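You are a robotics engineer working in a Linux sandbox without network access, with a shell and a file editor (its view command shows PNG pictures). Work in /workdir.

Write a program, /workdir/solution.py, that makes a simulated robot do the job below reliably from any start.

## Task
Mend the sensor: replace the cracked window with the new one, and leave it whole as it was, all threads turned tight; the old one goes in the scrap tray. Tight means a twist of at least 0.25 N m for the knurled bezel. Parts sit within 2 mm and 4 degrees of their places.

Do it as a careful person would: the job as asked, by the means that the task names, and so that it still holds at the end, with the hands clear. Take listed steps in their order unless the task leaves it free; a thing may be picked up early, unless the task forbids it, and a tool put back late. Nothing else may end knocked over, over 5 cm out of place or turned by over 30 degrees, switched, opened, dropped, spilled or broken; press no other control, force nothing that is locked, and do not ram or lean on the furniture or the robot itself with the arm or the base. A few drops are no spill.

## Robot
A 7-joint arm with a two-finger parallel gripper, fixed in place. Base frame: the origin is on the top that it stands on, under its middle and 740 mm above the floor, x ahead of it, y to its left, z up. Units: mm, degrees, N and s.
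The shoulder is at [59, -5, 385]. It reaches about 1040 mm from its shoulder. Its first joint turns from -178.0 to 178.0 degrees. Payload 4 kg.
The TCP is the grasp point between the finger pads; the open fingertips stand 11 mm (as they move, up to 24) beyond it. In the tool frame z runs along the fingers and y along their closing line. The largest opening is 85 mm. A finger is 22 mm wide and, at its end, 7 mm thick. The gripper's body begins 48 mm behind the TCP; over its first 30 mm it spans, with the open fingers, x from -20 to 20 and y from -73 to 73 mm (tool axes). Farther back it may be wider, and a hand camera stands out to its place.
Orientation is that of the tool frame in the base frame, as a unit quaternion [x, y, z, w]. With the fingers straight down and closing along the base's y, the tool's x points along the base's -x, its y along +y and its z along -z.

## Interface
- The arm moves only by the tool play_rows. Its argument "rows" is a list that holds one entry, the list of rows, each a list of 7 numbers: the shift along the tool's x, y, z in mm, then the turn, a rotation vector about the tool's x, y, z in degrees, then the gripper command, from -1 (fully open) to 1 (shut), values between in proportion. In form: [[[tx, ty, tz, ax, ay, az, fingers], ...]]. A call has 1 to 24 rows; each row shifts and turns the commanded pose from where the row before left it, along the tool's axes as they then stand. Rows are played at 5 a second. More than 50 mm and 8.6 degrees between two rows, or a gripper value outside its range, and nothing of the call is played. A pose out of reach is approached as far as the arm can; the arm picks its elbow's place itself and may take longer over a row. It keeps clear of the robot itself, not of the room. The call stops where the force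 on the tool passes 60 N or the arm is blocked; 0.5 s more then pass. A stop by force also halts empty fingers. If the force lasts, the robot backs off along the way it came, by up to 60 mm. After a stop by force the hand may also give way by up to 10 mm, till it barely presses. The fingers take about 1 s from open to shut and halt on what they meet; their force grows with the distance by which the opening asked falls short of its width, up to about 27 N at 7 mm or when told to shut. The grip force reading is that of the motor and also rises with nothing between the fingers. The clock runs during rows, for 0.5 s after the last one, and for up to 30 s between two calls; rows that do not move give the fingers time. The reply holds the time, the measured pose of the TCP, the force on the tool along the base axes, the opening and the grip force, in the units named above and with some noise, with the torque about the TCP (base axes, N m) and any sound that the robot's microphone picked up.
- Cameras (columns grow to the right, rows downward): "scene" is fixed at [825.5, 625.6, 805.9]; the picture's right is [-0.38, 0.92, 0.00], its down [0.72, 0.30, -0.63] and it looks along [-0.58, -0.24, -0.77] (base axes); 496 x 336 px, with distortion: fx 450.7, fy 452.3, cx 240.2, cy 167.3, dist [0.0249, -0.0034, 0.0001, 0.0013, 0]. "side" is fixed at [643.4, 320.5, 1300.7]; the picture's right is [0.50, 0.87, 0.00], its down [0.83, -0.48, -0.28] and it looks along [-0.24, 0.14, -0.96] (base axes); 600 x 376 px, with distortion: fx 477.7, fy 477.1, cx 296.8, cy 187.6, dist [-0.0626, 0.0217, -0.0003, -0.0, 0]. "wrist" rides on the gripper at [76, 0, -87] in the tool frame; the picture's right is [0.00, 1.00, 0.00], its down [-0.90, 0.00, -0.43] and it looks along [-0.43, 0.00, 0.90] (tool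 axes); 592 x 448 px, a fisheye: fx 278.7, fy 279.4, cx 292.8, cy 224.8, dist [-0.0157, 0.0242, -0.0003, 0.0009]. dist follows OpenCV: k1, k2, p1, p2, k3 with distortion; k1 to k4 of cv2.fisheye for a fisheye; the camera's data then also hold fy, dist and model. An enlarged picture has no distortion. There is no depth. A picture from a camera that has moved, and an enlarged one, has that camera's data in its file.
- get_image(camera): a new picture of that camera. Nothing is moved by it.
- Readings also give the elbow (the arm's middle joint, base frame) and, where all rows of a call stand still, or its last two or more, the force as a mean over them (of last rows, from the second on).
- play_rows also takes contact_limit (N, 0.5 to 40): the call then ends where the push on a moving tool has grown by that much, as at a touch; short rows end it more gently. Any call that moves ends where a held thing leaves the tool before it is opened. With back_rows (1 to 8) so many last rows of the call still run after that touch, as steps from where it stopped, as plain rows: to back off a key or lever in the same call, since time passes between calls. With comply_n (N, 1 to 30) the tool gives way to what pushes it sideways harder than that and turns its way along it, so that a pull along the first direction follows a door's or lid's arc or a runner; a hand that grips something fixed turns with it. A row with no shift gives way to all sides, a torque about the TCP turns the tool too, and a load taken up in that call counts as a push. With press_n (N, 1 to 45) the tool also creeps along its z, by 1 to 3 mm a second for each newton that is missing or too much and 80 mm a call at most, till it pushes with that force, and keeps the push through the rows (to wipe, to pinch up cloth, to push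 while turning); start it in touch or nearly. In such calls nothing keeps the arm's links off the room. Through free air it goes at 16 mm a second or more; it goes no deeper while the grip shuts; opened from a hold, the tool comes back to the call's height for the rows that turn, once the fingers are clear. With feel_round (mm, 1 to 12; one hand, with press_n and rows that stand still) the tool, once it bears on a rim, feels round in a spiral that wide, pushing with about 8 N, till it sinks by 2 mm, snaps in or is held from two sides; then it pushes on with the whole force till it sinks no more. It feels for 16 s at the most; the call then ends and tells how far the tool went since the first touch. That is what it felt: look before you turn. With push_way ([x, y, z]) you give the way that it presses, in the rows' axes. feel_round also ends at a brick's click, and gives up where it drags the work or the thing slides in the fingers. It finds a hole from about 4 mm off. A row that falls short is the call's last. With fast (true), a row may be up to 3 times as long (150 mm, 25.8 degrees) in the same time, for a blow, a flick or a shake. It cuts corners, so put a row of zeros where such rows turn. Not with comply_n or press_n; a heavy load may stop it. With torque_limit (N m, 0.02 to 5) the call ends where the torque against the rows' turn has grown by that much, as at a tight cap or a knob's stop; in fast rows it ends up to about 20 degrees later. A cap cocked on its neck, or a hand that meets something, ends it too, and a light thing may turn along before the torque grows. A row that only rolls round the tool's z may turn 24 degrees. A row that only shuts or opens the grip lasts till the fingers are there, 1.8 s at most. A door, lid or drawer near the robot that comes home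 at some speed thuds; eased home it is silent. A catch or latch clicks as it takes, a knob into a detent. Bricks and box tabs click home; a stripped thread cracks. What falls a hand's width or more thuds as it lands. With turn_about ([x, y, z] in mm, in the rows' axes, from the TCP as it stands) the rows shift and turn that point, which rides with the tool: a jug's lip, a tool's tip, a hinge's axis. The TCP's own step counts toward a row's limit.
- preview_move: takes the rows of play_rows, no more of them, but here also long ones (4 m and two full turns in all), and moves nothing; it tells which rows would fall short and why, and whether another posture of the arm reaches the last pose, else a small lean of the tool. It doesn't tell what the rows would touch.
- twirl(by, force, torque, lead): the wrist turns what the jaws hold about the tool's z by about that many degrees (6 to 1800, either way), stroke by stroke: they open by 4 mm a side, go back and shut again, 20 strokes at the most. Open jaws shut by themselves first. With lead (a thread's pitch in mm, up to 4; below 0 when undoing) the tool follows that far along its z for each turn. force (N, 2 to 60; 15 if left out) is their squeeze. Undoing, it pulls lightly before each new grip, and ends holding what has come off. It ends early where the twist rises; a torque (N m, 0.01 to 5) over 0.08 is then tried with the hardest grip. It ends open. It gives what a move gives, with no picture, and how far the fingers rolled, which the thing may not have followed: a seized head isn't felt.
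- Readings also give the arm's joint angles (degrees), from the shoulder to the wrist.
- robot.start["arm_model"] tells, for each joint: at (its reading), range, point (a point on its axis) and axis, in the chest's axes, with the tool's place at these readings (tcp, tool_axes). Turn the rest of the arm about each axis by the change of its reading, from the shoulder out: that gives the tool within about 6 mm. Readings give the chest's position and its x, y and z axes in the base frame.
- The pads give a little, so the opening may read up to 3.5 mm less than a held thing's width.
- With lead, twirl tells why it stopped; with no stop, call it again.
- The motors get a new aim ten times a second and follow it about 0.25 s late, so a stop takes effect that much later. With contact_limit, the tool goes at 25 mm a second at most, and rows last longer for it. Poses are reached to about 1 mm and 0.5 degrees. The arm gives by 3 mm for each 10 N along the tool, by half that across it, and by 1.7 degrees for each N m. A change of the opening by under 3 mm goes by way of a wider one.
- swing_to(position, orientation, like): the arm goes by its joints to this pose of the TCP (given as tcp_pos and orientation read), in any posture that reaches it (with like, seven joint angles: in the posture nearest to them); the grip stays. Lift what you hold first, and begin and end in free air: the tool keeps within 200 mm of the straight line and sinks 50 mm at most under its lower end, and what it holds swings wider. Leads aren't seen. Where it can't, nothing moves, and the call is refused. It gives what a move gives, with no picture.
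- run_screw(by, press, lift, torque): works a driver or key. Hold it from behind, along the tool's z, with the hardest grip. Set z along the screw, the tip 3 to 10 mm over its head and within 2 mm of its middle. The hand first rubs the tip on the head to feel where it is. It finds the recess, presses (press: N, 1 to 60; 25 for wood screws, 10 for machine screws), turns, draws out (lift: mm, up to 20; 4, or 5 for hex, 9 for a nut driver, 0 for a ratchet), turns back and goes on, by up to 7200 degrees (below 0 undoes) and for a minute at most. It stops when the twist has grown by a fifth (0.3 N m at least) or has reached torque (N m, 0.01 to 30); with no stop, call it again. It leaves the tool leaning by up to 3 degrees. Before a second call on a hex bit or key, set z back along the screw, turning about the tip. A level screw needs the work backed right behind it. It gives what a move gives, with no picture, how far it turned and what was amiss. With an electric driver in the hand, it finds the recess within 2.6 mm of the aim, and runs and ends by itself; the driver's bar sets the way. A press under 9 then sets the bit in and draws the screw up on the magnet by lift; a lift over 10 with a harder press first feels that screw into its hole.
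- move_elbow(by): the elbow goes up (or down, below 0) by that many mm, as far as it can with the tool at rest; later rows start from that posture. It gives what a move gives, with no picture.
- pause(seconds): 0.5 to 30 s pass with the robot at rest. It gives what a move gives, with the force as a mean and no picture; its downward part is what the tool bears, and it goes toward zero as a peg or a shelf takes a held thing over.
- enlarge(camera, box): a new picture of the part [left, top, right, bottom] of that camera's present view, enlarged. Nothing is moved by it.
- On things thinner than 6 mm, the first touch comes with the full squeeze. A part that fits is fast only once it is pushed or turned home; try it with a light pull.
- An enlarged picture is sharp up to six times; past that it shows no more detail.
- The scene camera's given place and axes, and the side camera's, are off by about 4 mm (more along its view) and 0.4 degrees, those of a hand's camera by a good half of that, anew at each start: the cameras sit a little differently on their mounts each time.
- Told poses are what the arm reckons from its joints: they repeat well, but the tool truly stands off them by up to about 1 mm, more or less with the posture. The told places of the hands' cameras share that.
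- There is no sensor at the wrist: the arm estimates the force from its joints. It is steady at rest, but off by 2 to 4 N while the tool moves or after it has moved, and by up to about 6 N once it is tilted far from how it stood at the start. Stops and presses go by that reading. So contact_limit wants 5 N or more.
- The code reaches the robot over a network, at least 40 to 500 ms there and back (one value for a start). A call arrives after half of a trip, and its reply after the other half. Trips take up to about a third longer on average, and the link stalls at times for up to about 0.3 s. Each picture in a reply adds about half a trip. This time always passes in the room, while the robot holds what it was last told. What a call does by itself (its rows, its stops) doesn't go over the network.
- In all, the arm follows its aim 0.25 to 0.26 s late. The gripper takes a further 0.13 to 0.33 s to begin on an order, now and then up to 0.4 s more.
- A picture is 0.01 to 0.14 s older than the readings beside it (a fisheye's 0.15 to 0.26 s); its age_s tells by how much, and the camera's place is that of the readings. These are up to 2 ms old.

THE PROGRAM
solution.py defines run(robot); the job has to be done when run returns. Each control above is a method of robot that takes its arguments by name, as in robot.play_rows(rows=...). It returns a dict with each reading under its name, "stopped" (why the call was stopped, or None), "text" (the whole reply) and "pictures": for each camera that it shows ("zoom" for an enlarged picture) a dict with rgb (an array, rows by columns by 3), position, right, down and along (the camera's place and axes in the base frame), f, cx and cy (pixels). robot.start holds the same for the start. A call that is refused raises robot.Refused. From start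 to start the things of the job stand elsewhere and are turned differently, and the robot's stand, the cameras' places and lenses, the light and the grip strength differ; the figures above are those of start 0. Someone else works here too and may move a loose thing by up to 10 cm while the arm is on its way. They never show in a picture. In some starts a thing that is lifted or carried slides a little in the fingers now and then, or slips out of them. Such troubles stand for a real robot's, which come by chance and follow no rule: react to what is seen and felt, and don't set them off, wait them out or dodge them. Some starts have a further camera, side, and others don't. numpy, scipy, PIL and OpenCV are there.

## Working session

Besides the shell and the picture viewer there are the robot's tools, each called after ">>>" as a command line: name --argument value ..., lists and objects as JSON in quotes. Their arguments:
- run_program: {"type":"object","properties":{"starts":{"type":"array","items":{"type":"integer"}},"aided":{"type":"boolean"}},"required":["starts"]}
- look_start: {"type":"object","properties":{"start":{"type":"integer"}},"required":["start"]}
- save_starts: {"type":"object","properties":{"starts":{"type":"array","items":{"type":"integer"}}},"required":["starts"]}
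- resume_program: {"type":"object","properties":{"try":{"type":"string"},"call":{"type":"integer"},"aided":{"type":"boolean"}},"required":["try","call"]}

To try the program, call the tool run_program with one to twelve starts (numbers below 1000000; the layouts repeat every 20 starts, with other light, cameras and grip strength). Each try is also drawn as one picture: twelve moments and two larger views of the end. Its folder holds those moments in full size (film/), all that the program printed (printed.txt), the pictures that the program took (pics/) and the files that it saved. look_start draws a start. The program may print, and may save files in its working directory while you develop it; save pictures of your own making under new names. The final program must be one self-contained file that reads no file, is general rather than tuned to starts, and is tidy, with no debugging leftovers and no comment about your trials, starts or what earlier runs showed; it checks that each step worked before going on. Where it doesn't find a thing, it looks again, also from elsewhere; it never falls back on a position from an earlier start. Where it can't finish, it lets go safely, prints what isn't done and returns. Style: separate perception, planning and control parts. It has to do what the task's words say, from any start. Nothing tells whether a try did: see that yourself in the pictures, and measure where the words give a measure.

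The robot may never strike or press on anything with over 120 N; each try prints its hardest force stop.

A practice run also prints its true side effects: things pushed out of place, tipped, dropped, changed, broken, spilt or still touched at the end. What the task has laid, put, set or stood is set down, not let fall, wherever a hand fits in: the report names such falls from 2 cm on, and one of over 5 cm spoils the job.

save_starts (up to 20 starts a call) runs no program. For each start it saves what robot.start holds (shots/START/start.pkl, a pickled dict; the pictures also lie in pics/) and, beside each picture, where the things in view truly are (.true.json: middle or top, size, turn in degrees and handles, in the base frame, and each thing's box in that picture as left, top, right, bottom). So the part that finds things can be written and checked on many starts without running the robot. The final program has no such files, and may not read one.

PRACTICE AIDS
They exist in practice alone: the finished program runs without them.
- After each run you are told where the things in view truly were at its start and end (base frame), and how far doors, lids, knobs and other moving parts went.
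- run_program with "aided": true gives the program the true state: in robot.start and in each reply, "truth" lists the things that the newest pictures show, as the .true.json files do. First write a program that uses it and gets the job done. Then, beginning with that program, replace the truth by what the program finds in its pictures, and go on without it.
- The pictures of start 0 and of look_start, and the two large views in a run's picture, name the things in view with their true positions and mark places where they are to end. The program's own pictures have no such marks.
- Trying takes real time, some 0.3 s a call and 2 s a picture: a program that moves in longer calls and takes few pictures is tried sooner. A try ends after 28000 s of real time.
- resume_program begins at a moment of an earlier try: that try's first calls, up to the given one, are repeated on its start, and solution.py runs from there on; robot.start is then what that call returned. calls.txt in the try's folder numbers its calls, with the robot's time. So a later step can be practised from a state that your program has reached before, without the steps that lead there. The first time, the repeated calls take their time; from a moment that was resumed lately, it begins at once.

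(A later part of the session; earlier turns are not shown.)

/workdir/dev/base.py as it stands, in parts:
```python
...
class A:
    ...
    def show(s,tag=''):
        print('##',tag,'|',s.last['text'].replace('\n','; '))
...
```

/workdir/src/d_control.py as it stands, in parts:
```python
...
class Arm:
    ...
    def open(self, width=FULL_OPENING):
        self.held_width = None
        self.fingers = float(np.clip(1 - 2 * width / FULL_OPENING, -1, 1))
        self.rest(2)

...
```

```bash
cd /workdir && ls runs/014_start6 && cat runs/014_start6/printed.txt | cut -c1-220 | head -120
```

```text
calls.txt
film
film.png
pics
printed.txt
shots.pkl
solution.py
trace.txt
[23.355564859286005, 26.21518417597216, 0.0, 84.8524086813539, 0.0, 68.93240714267395, 0.0] [23.4, 26.3, 0.2, 84.8, 0.0, 69.0, 0.0]
[22] undo [500.6, 190.0, 93.3] w 54.0 [('knur', [500.0, 190.0, 84.0], -75.0, 0)]
[27] undo [500.7, 189.9, 93.5] w 53.3 [('knur', [500.0, 190.0, 86.0], -151.0, 0)]
[32] undo [500.6, 189.8, 94.0] w 53.6 [('knur', [500.0, 190.0, 87.0], 135.0, 0)]
[37] undo [500.5, 190.2, 94.0] w 54.0 [('knur', [500.0, 190.0, 88.0], 60.0, 0)]
[43] put [551.5, 26.9, 20.8] w 54.0 [('knur', [553.0, 27.0, 15.0], -110.0, 0)]
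[54] looked [555.3, 28.3, 110.3] w 84.8 [('knur', [553.0, 27.0, 15.0], -110.0, 0)]
[58] grip False True [562.9, 28.2, 28.2] w 54.0 [('knur', [553.0, 28.0, 15.0], -110.0, 0)]
[60] turned [538.3, 27.0, 62.0] w 54.0 [('knur', [552.0, 28.0, 52.0], -86.0, 90)]
[61] set True 0.5 [538.2, 26.9, 37.4] w 54.0 [('knur', [552.0, 28.0, 27.0], -87.0, 90)]
[73] looked [554.8, 25.4, 110.0] w 85.1 [('knur', [552.0, 24.0, 27.0], -86.0, 90)]
[77] grip False True [562.9, 25.4, 40.6] w 53.3 [('knur', [552.0, 25.0, 27.0], -87.0, 89)]
[79] turned [538.5, 27.1, 50.9] w 53.3 [('knur', [552.0, 28.0, 40.0], -53.0, 179)]
[80] set True 0.3 [539.6, 27.0, 25.8] w 53.3 [('knur', [554.0, 28.0, 15.0], -53.0, 179)]
[91] looked [557.5, 29.1, 110.2] w 85.1 [('knur', [554.0, 28.0, 15.0], -53.0, 179)]
[95] grip False True [564.9, 30.0, 28.4] w 53.3 [('knur', [553.0, 29.0, 15.0], -53.0, 180)]
[97] turned [538.9, 28.5, 62.3] w 53.3 [('knur', [553.0, 29.0, 51.0], -86.0, 90)]
[98] set True 0.3 [539.5, 28.3, 38.4] w 53.3 [('knur', [553.0, 29.0, 27.0], -86.0, 90)]
[109] looked [557.2, 32.6, 110.5] w 85.1 [('knur', [553.0, 31.0, 27.0], -86.0, 90)]
[113] grip False True [564.7, 33.8, 40.6] w 53.6 [('knur', [553.0, 33.0, 27.0], -86.0, 90)]
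[115] turned [539.6, 29.4, 51.3] w 53.6 [('knur', [554.0, 30.0, 40.0], -123.0, 1)]
[116] set True 0.0 [540.1, 28.8, 26.4] w 53.6 [('knur', [554.0, 30.0, 15.0], -123.0, 0)]
[127] looked [558.5, 32.2, 110.5] w 85.1 [('knur', [554.0, 30.0, 15.0], -123.0, 0)]
[139] put [351.6, 113.5, 24.7] w 53.3 [('knur', [348.0, 112.0, 15.0], -104.0, 0)]
[152] put [554.0, 28.4, 23.5] w 42.5 [('seal', [551.0, 28.0, 6.0], -21.0, 0)]
[163] looked [555.8, 30.0, 110.7] w 85.1 [('seal', [551.0, 28.0, 6.0], -21.0, 0)]
[167] grip False True [564.7, 30.8, 27.5] w 41.6 [('seal', [551.0, 30.0, 6.0], -20.0, 1)]
[169] turned [531.9, 28.9, 60.2] w 41.6 [('seal', [554.0, 30.0, 46.0], -88.0, 90)]
[170] set True 0.5 [532.3, 28.6, 35.3] w 41.6 [('seal', [554.0, 30.0, 21.0], -88.0, 90)]
[182] looked [559.5, 36.2, 109.7] w 85.1 [('seal', [554.0, 34.0, 21.0], -87.0, 90)]
[186] grip False True [567.3, 37.2, 35.7] w 41.6 [('seal', [553.0, 36.0, 21.0], -86.0, 90)]
[188] turned [539.2, 29.3, 44.3] w 41.6 [('seal', [554.0, 30.0, 29.0], -164.0, 179)]
[189] set True 1.1 [540.2, 29.4, 20.6] w 41.6 [('seal', [555.0, 30.0, 6.0], -164.0, 180)]
[200] looked [560.8, 33.0, 110.4] w 85.1 [('seal', [555.0, 30.0, 6.0], -164.0, 180)]
[204] grip False True [569.6, 33.6, 26.9] w 41.6 [('seal', [555.0, 32.0, 6.0], -164.0, 180)]
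[206] turned [533.5, 29.4, 61.0] w 41.6 [('seal', [555.0, 30.0, 46.0], -87.0, 90)]
[207] set True -0.3 [534.6, 29.2, 35.6] w 41.6 [('seal', [556.0, 31.0, 21.0], -87.0, 90)]
[218] looked [562.2, 32.2, 110.0] w 85.1 [('seal', [556.0, 30.0, 21.0], -86.0, 90)]
[222] grip False True [571.3, 32.8, 35.9] w 41.6 [('seal', [556.0, 31.0, 21.0], -86.0, 90)]
[224] turned [539.9, 29.1, 46.6] w 41.6 [('seal', [555.0, 30.0, 31.0], -7.0, 0)]
[225] set True 0.3 [541.3, 29.9, 21.8] w 41.6 [('seal', [557.0, 31.0, 6.0], -7.0, 0)]
[236] looked [562.9, 34.0, 109.8] w 85.1 [('seal', [556.0, 31.0, 6.0], -7.0, 0)]
[248] put [611.4, -45.4, 23.4] w 41.6 [('seal', [605.0, -45.0, 6.0], -16.0, 0)]
[261] put [556.1, 28.4, 30.5] w 34.0 [('crac', [551.0, 28.0, 8.0], -21.0, 0)]
[272] looked [557.4, 30.4, 109.6] w 85.1 [('crac', [551.0, 28.0, 8.0], -21.0, 0)]
[276] grip False True [567.1, 31.0, 27.7] w 34.0 [('crac', [550.0, 30.0, 8.0], -21.0, 0)]
[278] turned [536.6, 29.1, 58.1] w 34.0 [('crac', [556.0, 30.0, 42.0], -86.0, 90)]
[279] set True 0.1 [537.1, 29.3, 33.4] w 34.0 [('crac', [557.0, 31.0, 17.0], -86.0, 90)]
[291] looked [564.2, 35.2, 110.5] w 85.1 [('crac', [557.0, 32.0, 17.0], -86.0, 90)]
[295] grip False True [573.4, 35.5, 33.3] w 33.7 [('crac', [556.0, 34.0, 17.0], -87.0, 90)]
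[297] turned [540.9, 29.9, 50.5] w 33.7 [('crac', [557.0, 31.0, 33.0], -162.0, 179)]
[298] set True 0.8 [540.8, 29.7, 25.4] w 33.7 [('crac', [558.0, 31.0, 8.0], -162.0, 179)]
[309] looked [566.3, 33.2, 110.1] w 85.1 [('crac', [558.0, 31.0, 8.0], -162.0, 180)]
[313] grip False True [575.3, 34.0, 27.4] w 33.1 [('crac', [558.0, 33.0, 8.0], -163.0, 180)]
[315] turned [537.7, 29.7, 60.3] w 33.1 [('crac', [557.0, 31.0, 42.0], -87.0, 90)]
[316] set True 0.0 [538.2, 28.8, 34.5] w 33.1 [('crac', [558.0, 30.0, 17.0], -87.0, 90)]
[327] looked [567.3, 32.5, 110.5] w 85.1 [('crac', [558.0, 30.0, 17.0], -86.0, 90)]
[331] grip False True [575.5, 33.6, 31.7] w 33.1 [('crac', [557.0, 32.0, 17.0], -85.0, 90)]
[333] turned [543.1, 29.6, 50.0] w 33.1 [('crac', [558.0, 31.0, 32.0], -8.0, 1)]
[334] set True 0.6 [543.8, 29.9, 26.4] w 33.1 [('crac', [559.0, 31.0, 8.0], -8.0, 1)]
[345] looked [568.5, 33.8, 109.9] w 85.1 [('crac', [559.0, 31.0, 8.0], -8.0, 0)]
```

```bash
cd /workdir && sed -n 1,76p runs/014_start6/trace.txt | cut -c1-330 | sed -e "s/\[('.*//"
```

```text
0 start {} t 0.0 [525.3, -138.7, 301.8] F [0.0, 0.0, 0.0] T 0.0 w 85.1 0.1 j [11, 34, 45, 88, -25, 68, -140] [] 
1 play_rows {} t 1.4 [525.2, -138.2, 380.5] F [0.1, -2.0, -0.4] T 0.01 w 85.1 0.0 j [12, 29, 47, 79, -22, 79, -144] [] 
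2 swing_to {'position': [500.0, 190.0, 340.0], 'like': [23.355564859286005, 26.21518417597216, 0.0, 84.8524086813539, 0.0, 68.93240714267395, 0.0], 'orientation': [0.9793013717789306, 0.2024075671310358, 1.23938889605113e-17, 5.996491451748398e-17]} t 9.7 [500.0, 189.5, 340.5] F [1.5, -2.1, -0.2] T 0.06 w 85.1 0.0 j [23, 26, 0, 
3 play_rows {} t 10.8 [499.9, 191.0, 339.1] F [0.9, -1.8, 0.6] T 0.07 w 85.1 0.0 j [23, 26, 0, 84, 0, 69, 0] [] 
5 play_rows {} t 13.9 [500.2, 191.1, 340.2] F [0.1, -1.2, 0.3] T 0.04 w 85.1 0.1 j [63, 41, 73, 86, -39, 81, -55] [] 
7 play_rows {} t 17.8 [500.1, 190.4, 340.5] F [0.0, 0.4, 0.3] T 0.04 w 85.1 0.1 j [-11, 40, -63, 83, 36, 77, 60] [] 
9 play_rows {} t 20.7 [499.8, 190.9, 168.9] F [-0.2, -0.7, 0.9] T 0.07 w 85.1 0.0 j [-7, 51, -52, 97, 48, 56, 50] [] 
10 play_rows {} t 22.5 [500.6, 189.9, 169.8] F [0.5, -0.4, -0.8] T 0.03 w 85.1 0.1 j [-14, 64, -72, 96, 64, 71, 84] [] 
12 play_rows {} t 25.5 [500.5, 191.3, 169.7] F [-0.4, -1.9, 0.5] T 0.03 w 85.1 0.1 j [16, 40, -10, 97, 9, 43, 36] [] 
14 play_rows {} t 28.5 [500.4, 190.8, 170.0] F [-0.6, -0.9, 0.7] T 0.06 w 85.1 0.1 j [56, 50, 55, 99, -48, 58, -3] [] 
16 play_rows {} t 31.7 [500.5, 190.2, 169.6] F [-0.4, -0.8, 1.1] T -0.08 w 85.1 0.0 j [63, 62, 76, 99, -64, 73, -82] [] 
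18 play_rows {} t 34.1 [500.5, 190.3, 169.7] F [0.03, -0.07, 0.75] T -0.07 w 70.4 0.1 j [63, 62, 76, 99, -64, 73, -82] [] 
19 play_rows {} t 36.6 [500.6, 190.3, 92.5] F [-0.3, -1.0, 2.4] T 0.08 w 70.4 0.0 j [61, 69, 70, 101, -72, 67, -79] [] 
20 play_rows {} t 39.2 [500.3, 190.6, 92.9] F [-0.15, -1.06, 2.66] T 0.1 w 54.0 37.8 j [61, 69, 70, 101, -72, 67, -79] [] 
21 play_rows {} t 44.9 [500.5, 189.8, 93.4] F [-2.5, -2.3, 2.1] T 0.0 w 54.0 38.0 j [31, 47, 13, 100, -17, 33, 153] [] 
22 play_rows {} t 46.0 [500.6, 190.0, 93.3] F [-2.1, -2.0, 2.7] T -0.01 w 54.0 38.3 j [28, 47, 7, 100, -10, 32, 159] [] 
23 play_rows {} t 48.1 [500.6, 190.0, 93.2] F [-0.15, -1.04, 0.81] T -0.07 w 68.0 0.0 j [28, 47, 7, 99, -10, 33, 159] [] 
24 play_rows {} t 53.6 [501.0, 190.6, 93.1] F [-0.9, -0.7, 0.7] T -0.01 w 68.0 0.1 j [61, 68, 69, 101, -71, 66, -79] [] 
25 play_rows {} t 55.7 [500.2, 190.7, 92.8] F [-0.19, -0.2, 0.25] T -0.09 w 53.3 38.0 j [61, 68, 68, 101, -71, 66, -79] [] 
26 play_rows {} t 61.6 [500.7, 189.8, 93.5] F [-1.8, -4.4, 2.3] T -0.08 w 53.3 36.6 j [32, 48, 14, 100, -19, 33, 155] [] 
27 play_rows {} t 62.7 [500.7, 189.9, 93.5] F [-1.6, -3.2, 3.1] T 0.04 w 53.3 38.0 j [28, 47, 7, 100, -10, 32, 159] [] 
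28 play_rows {} t 64.8 [500.7, 189.9, 93.3] F [-0.03, -2.37, 0.68] T 0.07 w 67.7 0.1 j [28, 47, 7, 100, -10, 32, 159] [] 
29 play_rows {} t 70.4 [500.6, 190.6, 92.6] F [0.3, -0.7, 0.8] T -0.11 w 67.7 0.0 j [61, 68, 68, 101, -71, 66, -79] [] 
30 play_rows {} t 72.5 [500.3, 190.6, 93.0] F [-0.22, -0.19, 0.44] T -0.06 w 53.6 38.6 j [61, 68, 68, 101, -71, 66, -79] [] 
31 play_rows {} t 78.2 [500.5, 189.7, 94.0] F [-2.5, -3.5, 3.8] T -0.05 w 53.6 38.4 j [33, 48, 16, 100, -21, 33, 157] [] 
32 play_rows {} t 79.4 [500.6, 189.8, 94.0] F [-2.5, -4.4, 3.0] T -0.02 w 53.6 38.8 j [28, 47, 8, 100, -11, 32, 160] [] 
33 play_rows {} t 81.5 [500.6, 189.8, 94.0] F [-0.13, -2.21, 0.19] T -0.02 w 67.7 0.2 j [28, 47, 8, 100, -11, 32, 160] [] 
34 play_rows {} t 87.0 [500.9, 190.9, 93.0] F [0.0, -1.2, 0.3] T -0.01 w 67.7 0.0 j [61, 67, 67, 101, -70, 64, -80] [] 
35 play_rows {} t 89.1 [500.5, 190.9, 93.0] F [-0.43, -1.5, 1.44] T -0.06 w 54.0 38.4 j [61, 67, 67, 101, -70, 65, -79] [] 
36 play_rows {} t 94.8 [500.6, 190.1, 93.9] F [0.0, -2.6, 1.8] T 0.01 w 54.0 38.1 j [31, 47, 13, 100, -17, 33, 153] [] 
37 play_rows {} t 95.9 [500.5, 190.2, 94.0] F [-0.3, -2.8, 3.7] T 0.01 w 54.0 38.5 j [27, 47, 7, 100, -9, 33, 158] [] 
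38 play_rows {} t 97.2 [500.3, 190.8, 123.6] F [-0.7, -1.5, -0.1] T 0.01 w 54.0 38.6 j [26, 44, 4, 99, -5, 36, 155] [] 
39 play_rows {} t 103.0 [538.0, 69.5, 122.7] F [0.4, 1.2, 1.4] T 0.02 w 54.0 38.6 j [30, 48, 35, 99, -38, 44, 72] [] 
40 play_rows {} t 106.5 [551.5, 26.8, 122.6] F [0.1, -0.7, 0.6] T -0.02 w 54.0 37.8 j [30, 53, 46, 98, -48, 50, 40] [] 
42 play_rows {} t 109.2 [551.5, 26.9, 31.1] F [-0.2, -1.1, 1.5] T 0.01 w 54.0 38.4 j [26, 62, 39, 98, -56, 41, 46] [] 
43 play_rows {'contact_limit': 7.0} t 111.8 [551.5, 26.9, 20.8] F [-0.1, -0.5, 2.7] T 0.03 w 54.0 38.3 j [26, 63, 38, 97, -57, 40, 46] ['stopped in row 9: the force on the tool changed by as much as was asked; the commanded pose now lies on the ro'] 
44 play_rows {} t 113.6 [551.5, 27.0, 20.7] F [0.22, -0.72, 2.06] T 0.06 w 70.0 0.0 j [26, 63, 38, 97, -57, 40, 46] [] 
45 play_rows {} t 114.9 [551.0, 27.2, 66.2] F [0.3, -1.4, -0.1] T -0.05 w 70.0 0.1 j [28, 58, 41, 98, -52, 44, 43] [] 
46 play_rows {} t 116.2 [555.5, 27.8, 110.8] F [0.9, -1.1, 0.9] T -0.09 w 70.0 0.1 j [30, 54, 45, 97, -49, 49, 40] [] 
47 play_rows {} t 117.9 [555.5, 27.7, 110.4] F [0.9, -1.91, 0.99] T -0.07 w 84.8 0.1 j [30, 54, 45, 97, -49, 49, 40] [] 
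48 play_rows {} t 121.0 [554.7, 27.8, 109.5] F [-0.2, -1.2, 2.3] T 0.08 w 84.8 0.1 j [40, 67, 70, 98, -69, 68, -66] [] 
50 play_rows {} t 125.9 [555.4, 28.2, 110.3] F [0.3, -1.7, 0.0] T -0.11 w 84.8 0.1 j [-10, 49, -21, 96, 26, 39, 99] [] 
52 play_rows {} t 129.4 [555.3, 28.3, 110.3] F [0.0, -1.6, 0.5] T 0.11 w 84.8 0.0 j [9, 47, 9, 96, -12, 37, 10] [] 
55 play_rows {} t 132.4 [555.3, 28.1, 110.4] F [0.17, -1.2, 0.52] T 0.13 w 70.0 0.1 j [9, 47, 9, 96, -12, 37, 11] [] 
56 play_rows {} t 134.5 [562.1, 28.3, 82.2] F [0.3, -2.0, 1.9] T -0.04 w 70.0 0.1 j [5, 70, 5, 53, -4, 86, 3] [] 
57 play_rows {'contact_limit': 7.0} t 137.6 [562.9, 28.4, 27.5] F [0.4, -2.0, 1.6] T -0.09 w 70.0 0.1 j [5, 76, 5, 51, -4, 82, 3] [] 
58 play_rows {} t 139.9 [562.9, 28.2, 28.2] F [-0.69, -2.08, 1.94] T -0.08 w 54.0 37.9 j [5, 75, 5, 51, -4, 82, 3] [] 
59 play_rows {} t 141.2 [563.5, 28.6, 52.6] F [1.5, -2.1, -0.6] T -0.06 w 54.0 38.0 j [5, 73, 5, 52, -4, 84, 3] [] 
60 play_rows {} t 146.4 [538.3, 27.0, 62.0] F [0.4, -1.5, 0.8] T 0.19 w 54.0 38.2 j [-1, 80, -4, 140, 2, -100, 5] [] 
61 play_rows {'contact_limit': 7.0} t 150.4 [538.2, 26.9, 37.4] F [-1.5, -0.9, 3.2] T 0.07 w 54.0 38.2 j [-1, 84, -3, 137, 2, -101, 5] ['stopped in row 16: the force on the tool changed by as much as was asked; the commanded pose now lies on the r'] 
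63 play_rows {} t 152.8 [538.2, 26.9, 37.4] F [-1.06, -1.18, 2.57] T 0.14 w 70.0 0.1 j [-1, 84, -3, 137, 2, -101, 5] [] 
64 play_rows {} t 154.1 [537.9, 26.4, 82.0] F [-0.8, -2.8, 1.2] T 0.24 w 70.0 0.1 j [-1, 77, -4, 142, 1, -99, 5] [] 
65 play_rows {} t 158.1 [555.1, 25.0, 110.1] F [-0.1, -0.7, -0.2] T 0.02 w 70.0 0.0 j [5, 46, 4, 96, -5, 36, 5] [] 
66 play_rows {} t 159.8 [555.1, 25.1, 110.0] F [-0.1, -0.88, -0.4] T 0.0 w 85.1 0.0 j [5, 46, 4, 96, -5, 36, 5] [] 
67 play_rows {} t 162.5 [555.2, 25.8, 110.4] F [-0.4, -1.8, 0.2] T 0.08 w 85.1 0.1 j [33, 57, 53, 97, -55, 54, -75] [] 
69 play_rows {} t 167.3 [555.5, 25.5, 110.6] F [0.1, -1.1, 0.6] T 0.04 w 85.1 0.1 j [-23, 57, -45, 95, 51, 50, 80] [] 
71 play_rows {} t 170.7 [554.8, 25.4, 110.0] F [-0.2, -2.2, 0.8] T 0.05 w 85.1 0.0 j [2, 46, 0, 96, 0, 36, 1] [] 
74 play_rows {} t 173.7 [555.3, 25.3, 110.0] F [-0.88, -1.74, 0.16] T 0.04 w 70.0 0.1 j [2, 47, 0, 96, 0, 36, 1] [] 
75 play_rows {} t 175.8 [562.0, 26.0, 94.9] F [0.8, -1.4, 2.3] T 0.02 w 70.0 0.0 j [3, 69, 1, 53, 0, 86, 1] [] 
76 play_rows {'contact_limit': 7.0} t 178.9 [562.7, 25.5, 40.1] F [-0.2, -1.2, 1.8] T 0.02 w 70.0 0.0 j [3, 74, 1, 52, 0, 83, 1] [] 
77 play_rows {} t 181.3 [562.9, 25.4, 40.6] F [-0.83, -1.48, 1.7] T 0.0 w 53.3 37.7 j [3, 74, 1, 52, 0, 83, 1] [] 
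78 play_rows {} t 182.6 [562.9, 25.7, 65.1] F [-0.4, -2.1, -1.3] T -0.04 w 53.3 37.7 j [3, 72, 1, 53, 0, 84, 1] [] 
79 play_rows {} t 187.8 [538.5, 27.1, 50.9] F [-0.1, -1.6, 0.7] T 0.17 w 53.3 37.6 j [1, 82, 0, 138, 1, -101, 1] [] 
80 play_rows {'contact_limit': 7.0} t 191.8 [539.6, 27.0, 25.8] F [-1.1, -0.8, 2.6] T 0.09 w 53.3 37.7 j [1, 85, 0, 135, 1, -101, 1] ['stopped in row 15: the force on the tool changed by as much as was asked; the commanded pose now lies on the r'] 
81 play_rows {} t 193.5 [539.2, 27.1, 25.4] F [-1.06, -1.68, 1.95] T 0.23 w 70.4 0.2 j [1, 86, 0, 135, 1, -101, 1] [] []
82 play_rows {} t 194.8 [538.4, 27.0, 70.6] F [-0.7, -1.7, 0.7] T 0.17 w 70.4 0.1 j [1, 78, 0, 141, 1, -100, 1] [] []
83 play_rows {} t 198.8 [557.3, 29.4, 110.2] F [-0.6, -0.6, -0.9] T 0.01 w 70.4 0.1 j [3, 47, 0, 95, 0, 37, 0] [] []
84 play_rows {} t 200.5 [557.2, 29.4, 110.3] F [-0.16, -0.7, -0.78] T 0.04 w 85.1 0.2 j [3, 47, 0, 95, 0, 37, 0] [] []
85 play_rows {} t 203.2 [558.2, 29.6, 110.5] F [-1.0, -0.7, 1.7] T 0.06 w 85.1 0.0 j [31, 55, 48, 97, -51, 51, -77] [] []
87 play_rows {} t 208.0 [557.9, 29.5, 110.4] F [0.0, 0.1, 0.9] T 0.09 w 85.1 0.1 j [-23, 58, -47, 94, 52, 51, 79] [] []
89 play_rows {} t 211.3 [557.5, 29.1, 110.2] F [0.0, -0.5, 0.8] T 0.14 w 85.1 0.1 j [4, 47, 1, 95, -2, 36, 2] [] []
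92 play_rows {} t 214.3 [557.5, 29.0, 110.1] F [-0.35, -0.63, 0.71] T 0.04 w 70.4 0.0 j [4, 47, 1, 95, -2, 36, 2] [] []
93 play_rows {} t 216.4 [564.6, 29.7, 82.9] F [1.0, -1.6, 1.3] T -0.01 w 70.4 0.1 j [4, 70, 2, 53, -2, 86, 1] [] []
94 play_rows {'contact_limit': 7.0} t 219.5 [564.5, 29.8, 27.5] F [0.5, -0.3, 1.5] T 0.0 w 70.4 0.1 j [4, 76, 2, 51, -2, 82, 1] [] []
95 play_rows {} t 221.9 [564.9, 30.0, 28.4] F [0.51, -0.92, 1.19] T 0.03 w 53.3 37.9 j [4, 75, 2, 51, -2, 82, 1] [] 
96 play_rows {} t 223.2 [565.2, 29.7, 52.6] F [1.4, -1.0, -1.6] T -0.05 w 53.3 37.7 j [4, 73, 2, 51, -2, 84, 1] [] 
```

```bash
cd /workdir && grep -h -o "stopped in row[^']*" runs/*/printed.txt runs/*/calls.txt 2>/dev/null | sed 's/row [0-9]*/row N/' | cut -c1-300 | sort | uniq -c | sort -rn | head -20; python3 -c "
import pickle,numpy as np
from scipy.spatial.transform import Rotation as R
S=pickle.load(open('runs/014_start6/shots.pkl','rb'))
for i,s in enumerate(S):
    z=R.from_quat(s['quat']).apply([0,0,1])
    print(i,s['n'],s['tag'],s['cam'],s['tcp'],np.degrees(z[:2]).round(2), s['quat'] if i<8 else '')
print(S[5]['pic'].keys(), S[8]['pic'].keys())
"
```

```text
     12 stopped in row N: the force on the tool changed by as much 
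     11 stopped in row N: the torque grew by the amount asked; the commanded pose is now the measured one
      7 stopped in row N: the force on the tool changed by as much as was asked; the commanded pose now lies on the row
      4 stopped in row N: the held thing left the tool; the commanded pose is now the measured one dict_keys([
      4 stopped in row N: the held thing left the tool; the commande
      4 stopped in row N
      2 stopped in row N: the force on the tool changed by as much a
      1 stopped in row N: the held thing left the tool; the commanded pose is now the measured one
0 0 start scene [525.3, -138.7, 301.8] [0. 0.] [0.0, 1.0, 0.0, 0.0]
1 0 start wrist [525.3, -138.7, 301.8] [0. 0.] [0.0, 1.0, 0.0, 0.0]
2 0 start side [525.3, -138.7, 301.8] [0. 0.] [0.0, 1.0, 0.0, 0.0]
3 4 survey wrist [499.9, 191.0, 339.1] [-0.11 -0.02] [0.979, 0.202, -0.001, 0.0]
4 6 survey wrist [500.2, 191.1, 340.2] [ 0.19 -0.13] [0.835, -0.55, 0.002, 0.0]
5 8 survey wrist [500.1, 190.4, 340.5] [0.38 0.16] [0.547, 0.837, 0.003, 0.002]
6 11 cal zoom [500.6, 189.9, 169.8] [-0.09  0.13] [0.188, 0.982, 0.001, -0.001]
7 13 cal zoom [500.5, 191.3, 169.7] [0. 0.] [0.827, 0.562, 0.0, 0.0]
8 15 cal zoom [500.4, 190.8, 170.0] [0.02 0.11] 
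9 17 cal zoom [500.5, 190.2, 169.6] [ 0.29 -0.22] 
10 41 held knurled bezel zoom [551.5, 26.8, 122.6] [0.23 0.01] 
11 49 look knurled bezel zoom [554.7, 27.8, 109.5] [ 0.06 -0.1 ] 
12 51 look knurled bezel zoom [555.4, 28.2, 110.3] [0.36 0.2 ] 
13 53 look knurled bezel zoom [555.3, 28.3, 110.3] [0.1  0.35] 
14 54 wide knurled bezel wrist [555.3, 28.3, 110.3] [0.1  0.35] 
15 62 lean scene [538.2, 26.9, 37.4] [49.6   3.23] 
16 68 look knurled bezel zoom [555.2, 25.8, 110.4] [ 0.22 -0.14] 
17 70 look knurled bezel zoom [555.5, 25.5, 110.6] [0.31 0.09] 
18 72 look knurled bezel zoom [554.8, 25.4, 110.0] [0.22 0.24] 
19 73 wide knurled bezel wrist [554.8, 25.4, 110.0] [0.22 0.24] 
20 86 look knurled bezel zoom [558.2, 29.6, 110.5] [ 0.22 -0.13] 
21 88 look knurled bezel zoom [557.9, 29.5, 110.4] [0.05 0.1 ] 
22 90 look knurled bezel zoom [557.5, 29.1, 110.2] [0.11 0.12] 
23 91 wide knurled bezel wrist [557.5, 29.1, 110.2] [0.11 0.12] 
24 104 look knurled bezel zoom [556.8, 33.7, 110.0] [ 0.22 -0.13] 
25 106 look knurled bezel zoom [556.9, 32.4, 110.5] [ 0.26 -0.01] 
26 108 look knurled bezel zoom [557.2, 32.6, 110.5] [0.1  0.35] 
27 109 wide knurled bezel wrist [557.2, 32.6, 110.5] [0.1  0.35] 
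28 122 look knurled bezel zoom [558.7, 33.1, 109.4] [ 0.12 -0.19] 
29 124 look knurled bezel zoom [558.9, 32.4, 110.7] [0. 0.] 
30 126 look knurled bezel zoom [558.5, 32.2, 110.5] [0.11 0.23] 
31 127 wide knurled bezel wrist [558.5, 32.2, 110.5] [0.11 0.23] 
32 131 pre knurled bezel zoom [558.2, 32.1, 139.8] [0.11 0.23] 
33 137 held knurled bezel zoom [351.3, 113.2, 127.9] [0. 0.] 
34 144 pre seal ring zoom [501.2, 192.6, 140.3] [-0.11 -0.02] 
35 150 held seal ring zoom [554.3, 28.0, 128.3] [-0.01  0.23] 
36 158 look seal ring zoom [555.9, 29.6, 111.0] [ 0.32 -0.07] 
37 160 look seal ring zoom [555.8, 30.0, 110.1] [ 0.1  -0.05] 
38 162 look seal ring zoom [555.8, 30.0, 110.7] [-0.    0.11] 
39 163 wide seal ring wrist [555.8, 30.0, 110.7] [-0.    0.11] 
40 171 lean scene [532.3, 28.6, 35.3] [49.67  3.3 ] 
41 177 look seal ring zoom [558.5, 36.5, 109.9] [ 0.16 -0.04] 
42 179 look seal ring zoom [559.0, 36.0, 109.6] [0.15 0.05] 
43 181 look seal ring zoom [559.5, 36.2, 109.7] [0.1  0.35] 
44 182 wide seal ring wrist [559.5, 36.2, 109.7] [0.1  0.35] 
45 195 look seal ring zoom [560.9, 33.2, 109.8] [ 0.32 -0.07] 
46 197 look seal ring zoom [561.1, 32.6, 109.9] [0.15 0.05] 
47 199 look seal ring zoom [560.8, 33.0, 110.4] [0.22 0.24] 
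48 200 wide seal ring wrist [560.8, 33.0, 110.4] [0.22 0.24] 
49 213 look seal ring zoom [562.6, 32.4, 110.2] [ 0.06 -0.1 ] 
50 215 look seal ring zoom [562.7, 31.8, 109.7] [ 0.2  -0.11] 
51 217 look seal ring zoom [562.2, 32.2, 110.0] [0.34 0.01] 
52 218 wide seal ring wrist [562.2, 32.2, 110.0] [0.34 0.01] 
53 231 look seal ring zoom [563.0, 34.2, 110.0] [ 0.16 -0.04] 
54 233 look seal ring zoom [563.1, 33.9, 110.0] [ 0.2  -0.11] 
55 235 look seal ring zoom [562.9, 34.0, 109.8] [0.11 0.12] 
56 236 wide seal ring wrist [562.9, 34.0, 109.8] [0.11 0.12] 
57 240 pre seal ring zoom [562.8, 33.8, 139.5] [0.11 0.12] 
58 246 held seal ring zoom [610.5, -45.3, 127.2] [ 0.22 -0.12] 
59 253 pre cracked window zoom [504.9, 192.3, 139.8] [ 0.25 -0.06] 
60 259 held cracked window zoom [556.5, 28.5, 133.5] [-0.12  0.11] 
61 267 look cracked window zoom [557.4, 29.8, 109.6] [0.1  0.06] 
62 269 look cracked window zoom [557.7, 30.9, 109.3] [ 0.1  -0.05] 
63 271 look cracked window zoom [557.4, 30.4, 109.6] [0. 0.] 
64 272 wide cracked window wrist [557.4, 30.4, 109.6] [0. 0.] 
65 280 lean scene [537.1, 29.3, 33.4] [49.55  3.19] 
66 286 look cracked window zoom [564.6, 34.8, 110.7] [ 0.16 -0.04] 
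67 288 look cracked window zoom [563.8, 34.9, 110.3] [ 0.26 -0.01] 
68 290 look cracked window zoom [564.2, 35.2, 110.5] [0.34 0.01] 
69 291 wide cracked window wrist [564.2, 35.2, 110.5] [0.34 0.01] 
70 304 look cracked window zoom [566.3, 33.7, 110.1] [ 0.32 -0.07] 
71 306 look cracked window zoom [566.0, 33.8, 110.1] [ 0.1  -0.05] 
72 308 look cracked window zoom [566.3, 33.2, 110.1] [ 0.24 -0.22] 
73 309 wide cracked window wrist [566.3, 33.2, 110.1] [ 0.24 -0.22] 
74 322 look cracked window zoom [567.3, 33.1, 109.5] [0.26 0.02] 
75 324 look cracked window zoom [566.5, 32.7, 110.4] [ 0.1  -0.05] 
76 326 look cracked window zoom [567.3, 32.5, 110.5] [-0.12  0.11] 
77 327 wide cracked window wrist [567.3, 32.5, 110.5] [-0.12  0.11] 
78 340 look cracked window zoom [568.4, 33.7, 110.4] [ 0.12 -0.19] 
79 342 look cracked window zoom [568.0, 33.4, 110.2] [0. 0.] 
80 344 look cracked window zoom [568.5, 33.8, 109.9] [ 0.23 -0.11] 
81 345 wide cracked window wrist [568.5, 33.8, 109.9] [ 0.23 -0.11] 
dict_keys(['position', 'right', 'down', 'along', 'f', 'cx', 'cy', 'fy', 'dist', 'model', 'age_s', 'rgb']) dict_keys(['position', 'right', 'down', 'along', 'f', 'cx', 'cy', 'age_s', 'rgb'])
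```

```bash
cd /workdir && grep -h -o "the commanded pose now lies on the row.\{0,200\}" runs/*/printed.txt runs/*/calls.txt | head -3; python3 -c "
import pickle,numpy as np
from scipy.spatial.transform import Rotation as R
S=pickle.load(open('runs/014_start6/shots.pkl','rb'))
for i,s in enumerate(S):
    if s['cam']=='scene' or i<3: continue
    x=R.from_quat(s['quat']).apply([1,0,0]); p=s['tcp']
    az=np.degrees(np.arctan2(p[1],p[0]-60))
    n=s['tag'].split(' ',1)[-1]
    c=s['truth'].get(n,{}).get('centre')
    print(i,s['n'],s['tag'],s['tcp'],round((np.degrees(np.arctan2(x[1],x[0]))-az+180)%360-180,2), None if c is None else (np.array(p[:2])-c[:2]).round(1))
" | head -60; head -50 runs/014_start6/calls.txt | cut -c1-250 | tail -12
```

```text
the commanded pose now lies on the row's line, as far along as the tool got
the commanded pose now lies on the row's line, as far along as the tool got"] [('new ', [353.0, 199.0, 8.0], [0.0, 16.0], 13.0, 0), ('seal', [499.0, 140.0, 88.0], [82.0, 94.0], 0.0, 0), ('knur', [469.0, 10.0, 15.0], [0.0, 30.0], 171.0, 0)
the commanded pose now lies on the row's line, as far along as the tool got"] [('new ', [353.0, 199.0, 8.0], [0.0, 16.0], 13.0, 0), ('seal', [559.0, 10.0, 6.0], [0.0, 12.0], 0.0, 0), ('knur', [469.0, 10.0, 15.0], [0.0, 29.0], 170.0, 0), (
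3 4 survey [499.9, 191.0, 339.1] -0.15 None
4 6 survey [500.2, 191.1, 340.2] -90.21 None
5 8 survey [500.1, 190.4, 340.5] 90.27 None
6 11 cal [500.6, 189.9, 169.8] 135.01 None
7 13 cal [500.5, 191.3, 169.7] 44.92 None
8 15 cal [500.4, 190.8, 170.0] -45.21 None
9 17 cal [500.5, 190.2, 169.6] -135.28 None
10 41 held knurled bezel [551.5, 26.8, 122.6] 0.32 [-0.5 -0.2]
11 49 look knurled bezel [554.7, 27.8, 109.5] -119.62 [1.7 0.8]
12 51 look knurled bezel [555.4, 28.2, 110.3] 120.79 [2.4 1.2]
13 53 look knurled bezel [555.3, 28.3, 110.3] 0.28 [2.3 1.3]
14 54 wide knurled bezel [555.3, 28.3, 110.3] 0.28 [2.3 1.3]
16 68 look knurled bezel [555.2, 25.8, 110.4] -119.9 [3.2 1.8]
17 70 look knurled bezel [555.5, 25.5, 110.6] 120.85 [3.5 1.5]
18 72 look knurled bezel [554.8, 25.4, 110.0] 0.27 [2.8 1.4]
19 73 wide knurled bezel [554.8, 25.4, 110.0] 0.27 [2.8 1.4]
20 86 look knurled bezel [558.2, 29.6, 110.5] -119.64 [4.2 1.6]
21 88 look knurled bezel [557.9, 29.5, 110.4] 120.66 [3.9 1.5]
22 90 look knurled bezel [557.5, 29.1, 110.2] 0.32 [3.5 1.1]
23 91 wide knurled bezel [557.5, 29.1, 110.2] 0.32 [3.5 1.1]
24 104 look knurled bezel [556.8, 33.7, 110.0] -119.77 [3.8 2.7]
25 106 look knurled bezel [556.9, 32.4, 110.5] 120.58 [3.9 1.4]
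26 108 look knurled bezel [557.2, 32.6, 110.5] 0.03 [4.2 1.6]
27 109 wide knurled bezel [557.2, 32.6, 110.5] 0.03 [4.2 1.6]
28 122 look knurled bezel [558.7, 33.1, 109.4] -119.94 [4.7 3.1]
29 124 look knurled bezel [558.9, 32.4, 110.7] 120.75 [4.9 2.4]
30 126 look knurled bezel [558.5, 32.2, 110.5] 0.32 [4.5 2.2]
31 127 wide knurled bezel [558.5, 32.2, 110.5] 0.32 [4.5 2.2]
32 131 pre knurled bezel [558.2, 32.1, 139.8] 0.44 [4.2 2.1]
33 137 held knurled bezel [351.3, 113.2, 127.9] 0.91 [4.3 1.2]
34 144 pre seal ring [501.2, 192.6, 140.3] 0.54 [2.2 1.6]
35 150 held seal ring [554.3, 28.0, 128.3] 0.43 [3.3 0. ]
36 158 look seal ring [555.9, 29.6, 111.0] -119.82 [4.9 1.6]
37 160 look seal ring [555.8, 30.0, 110.1] 120.84 [4.8 2. ]
38 162 look seal ring [555.8, 30.0, 110.7] 0.21 [4.8 2. ]
39 163 wide seal ring [555.8, 30.0, 110.7] 0.21 [4.8 2. ]
41 177 look seal ring [558.5, 36.5, 109.9] -119.76 [4.5 2.5]
42 179 look seal ring [559.0, 36.0, 109.6] 120.34 [5. 2.]
43 181 look seal ring [559.5, 36.2, 109.7] 0.21 [5.5 2.2]
44 182 wide seal ring [559.5, 36.2, 109.7] 0.21 [5.5 2.2]
45 195 look seal ring [560.9, 33.2, 109.8] -119.78 [5.9 3.2]
46 197 look seal ring [561.1, 32.6, 109.9] 120.48 [6.1 2.6]
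47 199 look seal ring [560.8, 33.0, 110.4] -0.1 [5.8 3. ]
48 200 wide seal ring [560.8, 33.0, 110.4] -0.1 [5.8 3. ]
49 213 look seal ring [562.6, 32.4, 110.2] -119.52 [6.6 2.4]
50 215 look seal ring [562.7, 31.8, 109.7] 120.43 [6.7 1.8]
51 217 look seal ring [562.2, 32.2, 110.0] 0.12 [6.2 2.2]
52 218 wide seal ring [562.2, 32.2, 110.0] 0.12 [6.2 2.2]
53 231 look seal ring [563.0, 34.2, 110.0] -119.98 [7.  3.2]
54 233 look seal ring [563.1, 33.9, 110.0] 120.35 [7.1 2.9]
55 235 look seal ring [562.9, 34.0, 109.8] 0.15 [6.9 3. ]
56 236 wide seal ring [562.9, 34.0, 109.8] 0.15 [6.9 3. ]
57 240 pre seal ring [562.8, 33.8, 139.5] 0.51 [6.8 2.8]
58 246 held seal ring [610.5, -45.3, 127.2] 0.12 [ 6.5 -0.3]
59 253 pre cracked window [504.9, 192.3, 139.8] 0.41 [4.9 2.3]
60 259 held cracked window [556.5, 28.5, 133.5] 0.27 [5.5 0.5]
61 267 look cracked window [557.4, 29.8, 109.6] -119.51 [6.4 1.8]
62 269 look cracked window [557.7, 30.9, 109.3] 120.24 [6.7 2.9]
63 271 look cracked window [557.4, 30.4, 109.6] -0.06 [6.4 2.4]
64 272 wide cracked window [557.4, 30.4, 109.6] -0.06 [6.4 2.4]
39 103.0 s play_rows
40 106.5 s play_rows
41 106.9 s enlarge
42 109.2 s play_rows
43 111.8 s play_rows
44 113.6 s play_rows
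45 114.9 s play_rows
46 116.2 s play_rows
47 117.9 s play_rows
48 121.0 s play_rows
49 121.4 s enlarge
50 125.9 s play_rows
```

```bash
cd /workdir && cat > dev/show.py <<'EOF'
import sys,pickle,cv2,numpy as np
# show.py run out cols size idx...
S=pickle.load(open(sys.argv[1]+'/shots.pkl','rb')); out=sys.argv[2]; cols=int(sys.argv[3]); Z=int(sys.argv[4])
idx=[]
for a in sys.argv[5:]:
    if '-' in a: p,q=a.split('-'); idx+=list(range(int(p),min(int(q)+1,len(S))))
    else: idx.append(int(a))
o=[]
for i in idx:
    s=S[i]; im=cv2.imdecode(s['pic']['rgb'],1)[...,::-1]; k=Z/max(im.shape[:2]); im=cv2.resize(im,None,fx=k,fy=k,interpolation=cv2.INTER_AREA)
    c=np.zeros((Z,Z,3),np.uint8); c[:im.shape[0],:im.shape[1]]=im[:Z,:Z]
    cv2.putText(c,'%d [%d] %s'%(i,s['n'],s['tag']),(4,14),0,0.45,(0,255,255),1); o.append(c)
while len(o)%cols: o.append(o[0]*0)
cv2.imwrite(out,np.vstack([np.hstack(o[i:i+cols]) for i in range(0,len(o),cols)]))
EOF
python3 dev/show.py runs/014_start6 dev/t.png 5 380 6-14 16-23 32-34
```

```text
(no output)
```

View /workdir/dev/t.png

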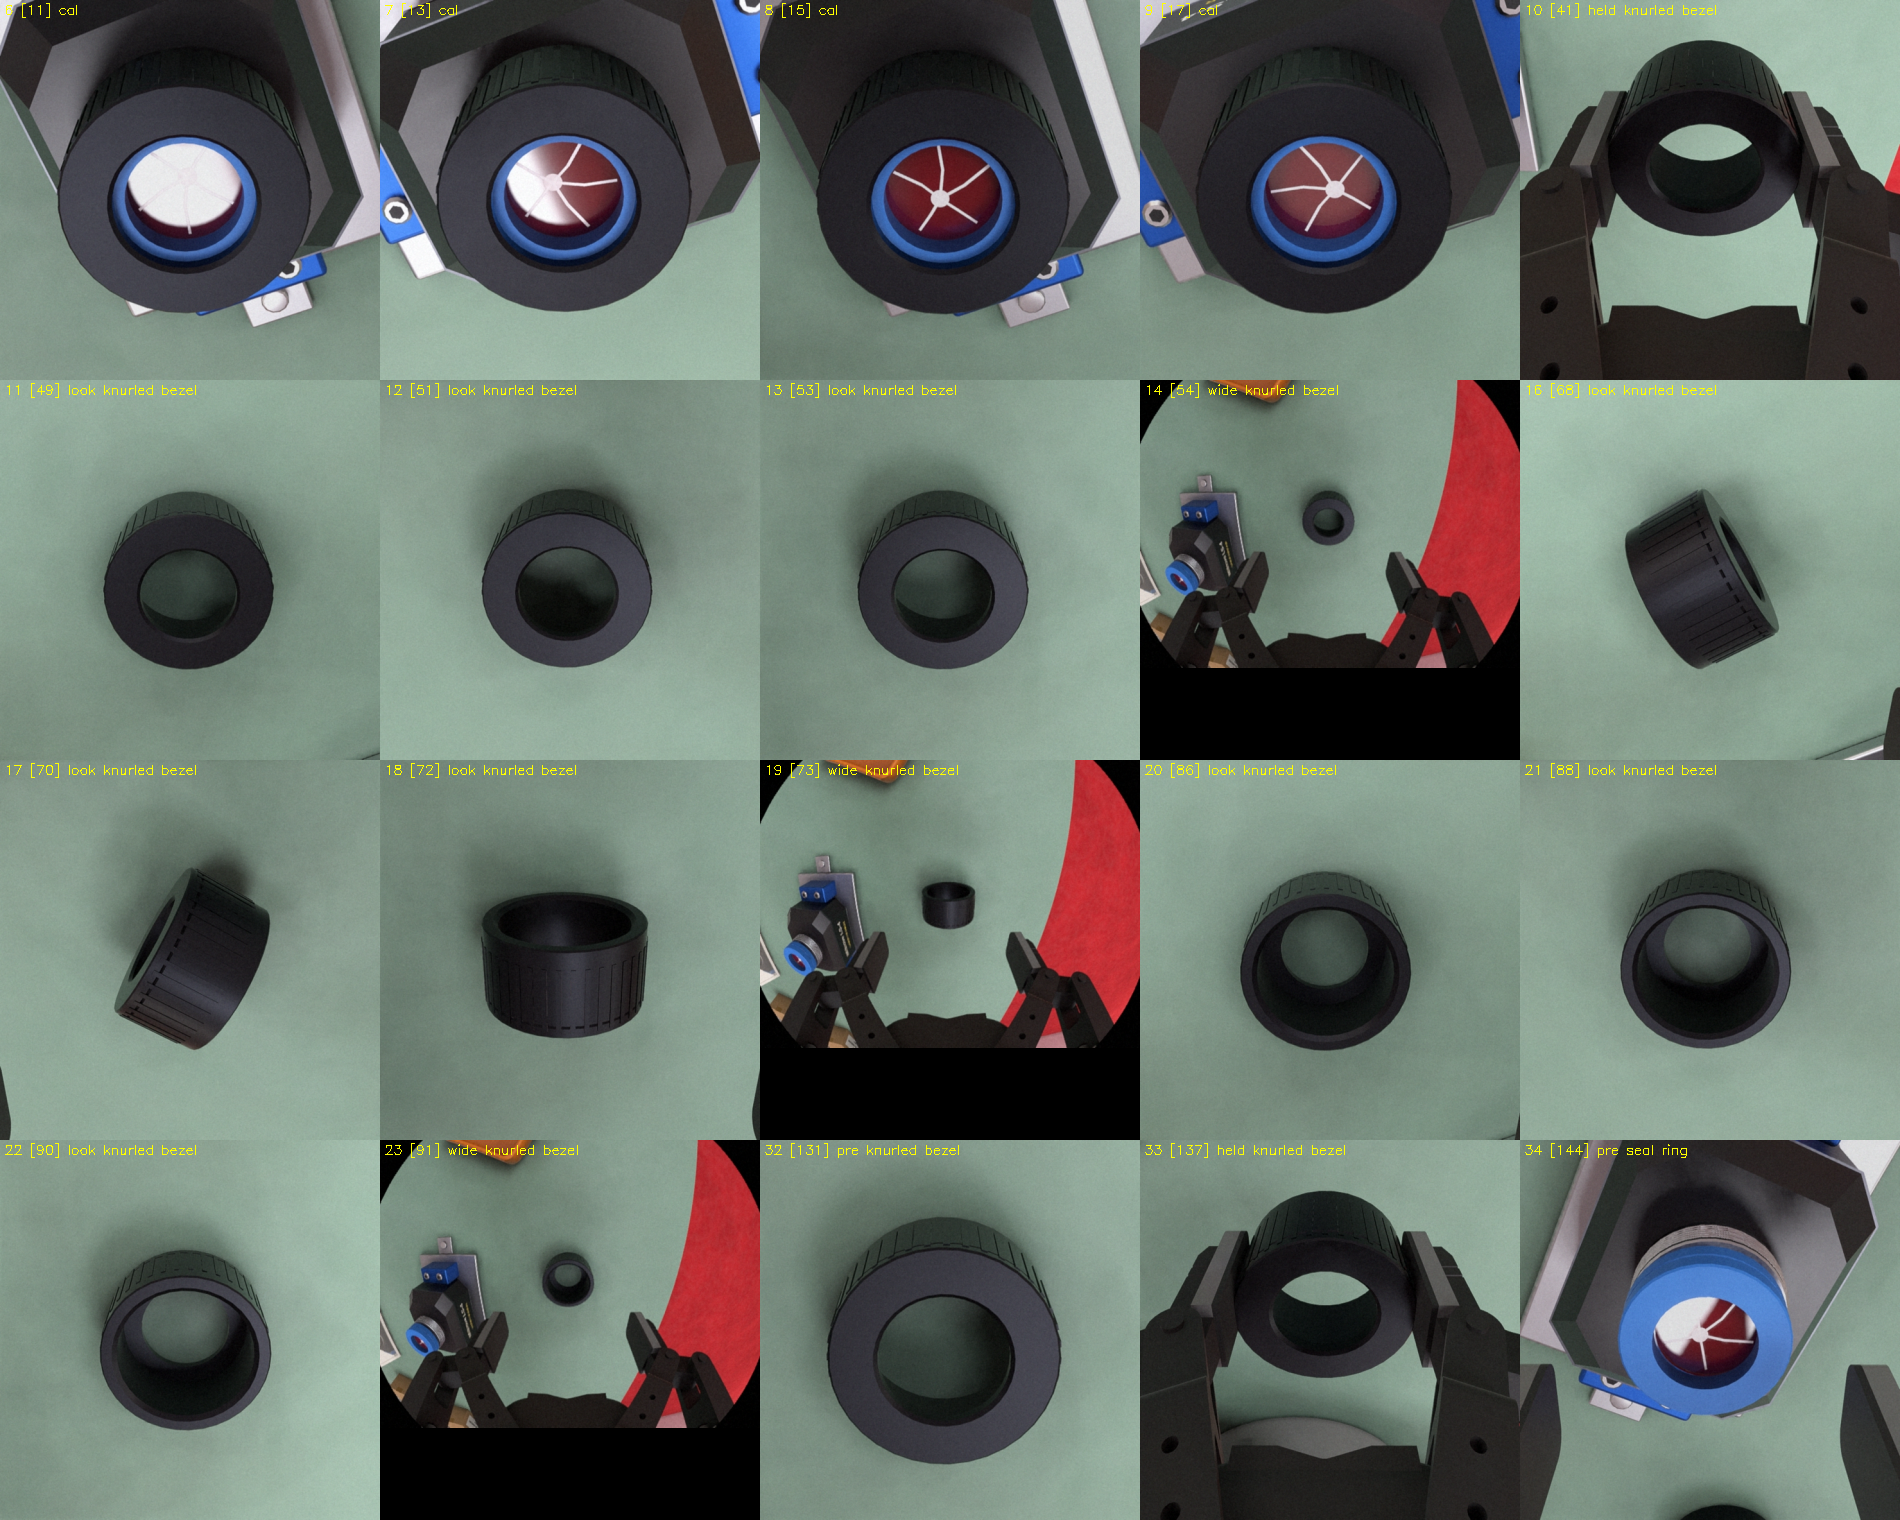

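```bash
cd /workdir && python3 dev/show.py runs/014_start6 dev/t.png 5 380 35 36 41 42 43 45 46 58 59 60 61 62 63 66 67 68 70 71 72 73
```

```text
(no output)
```

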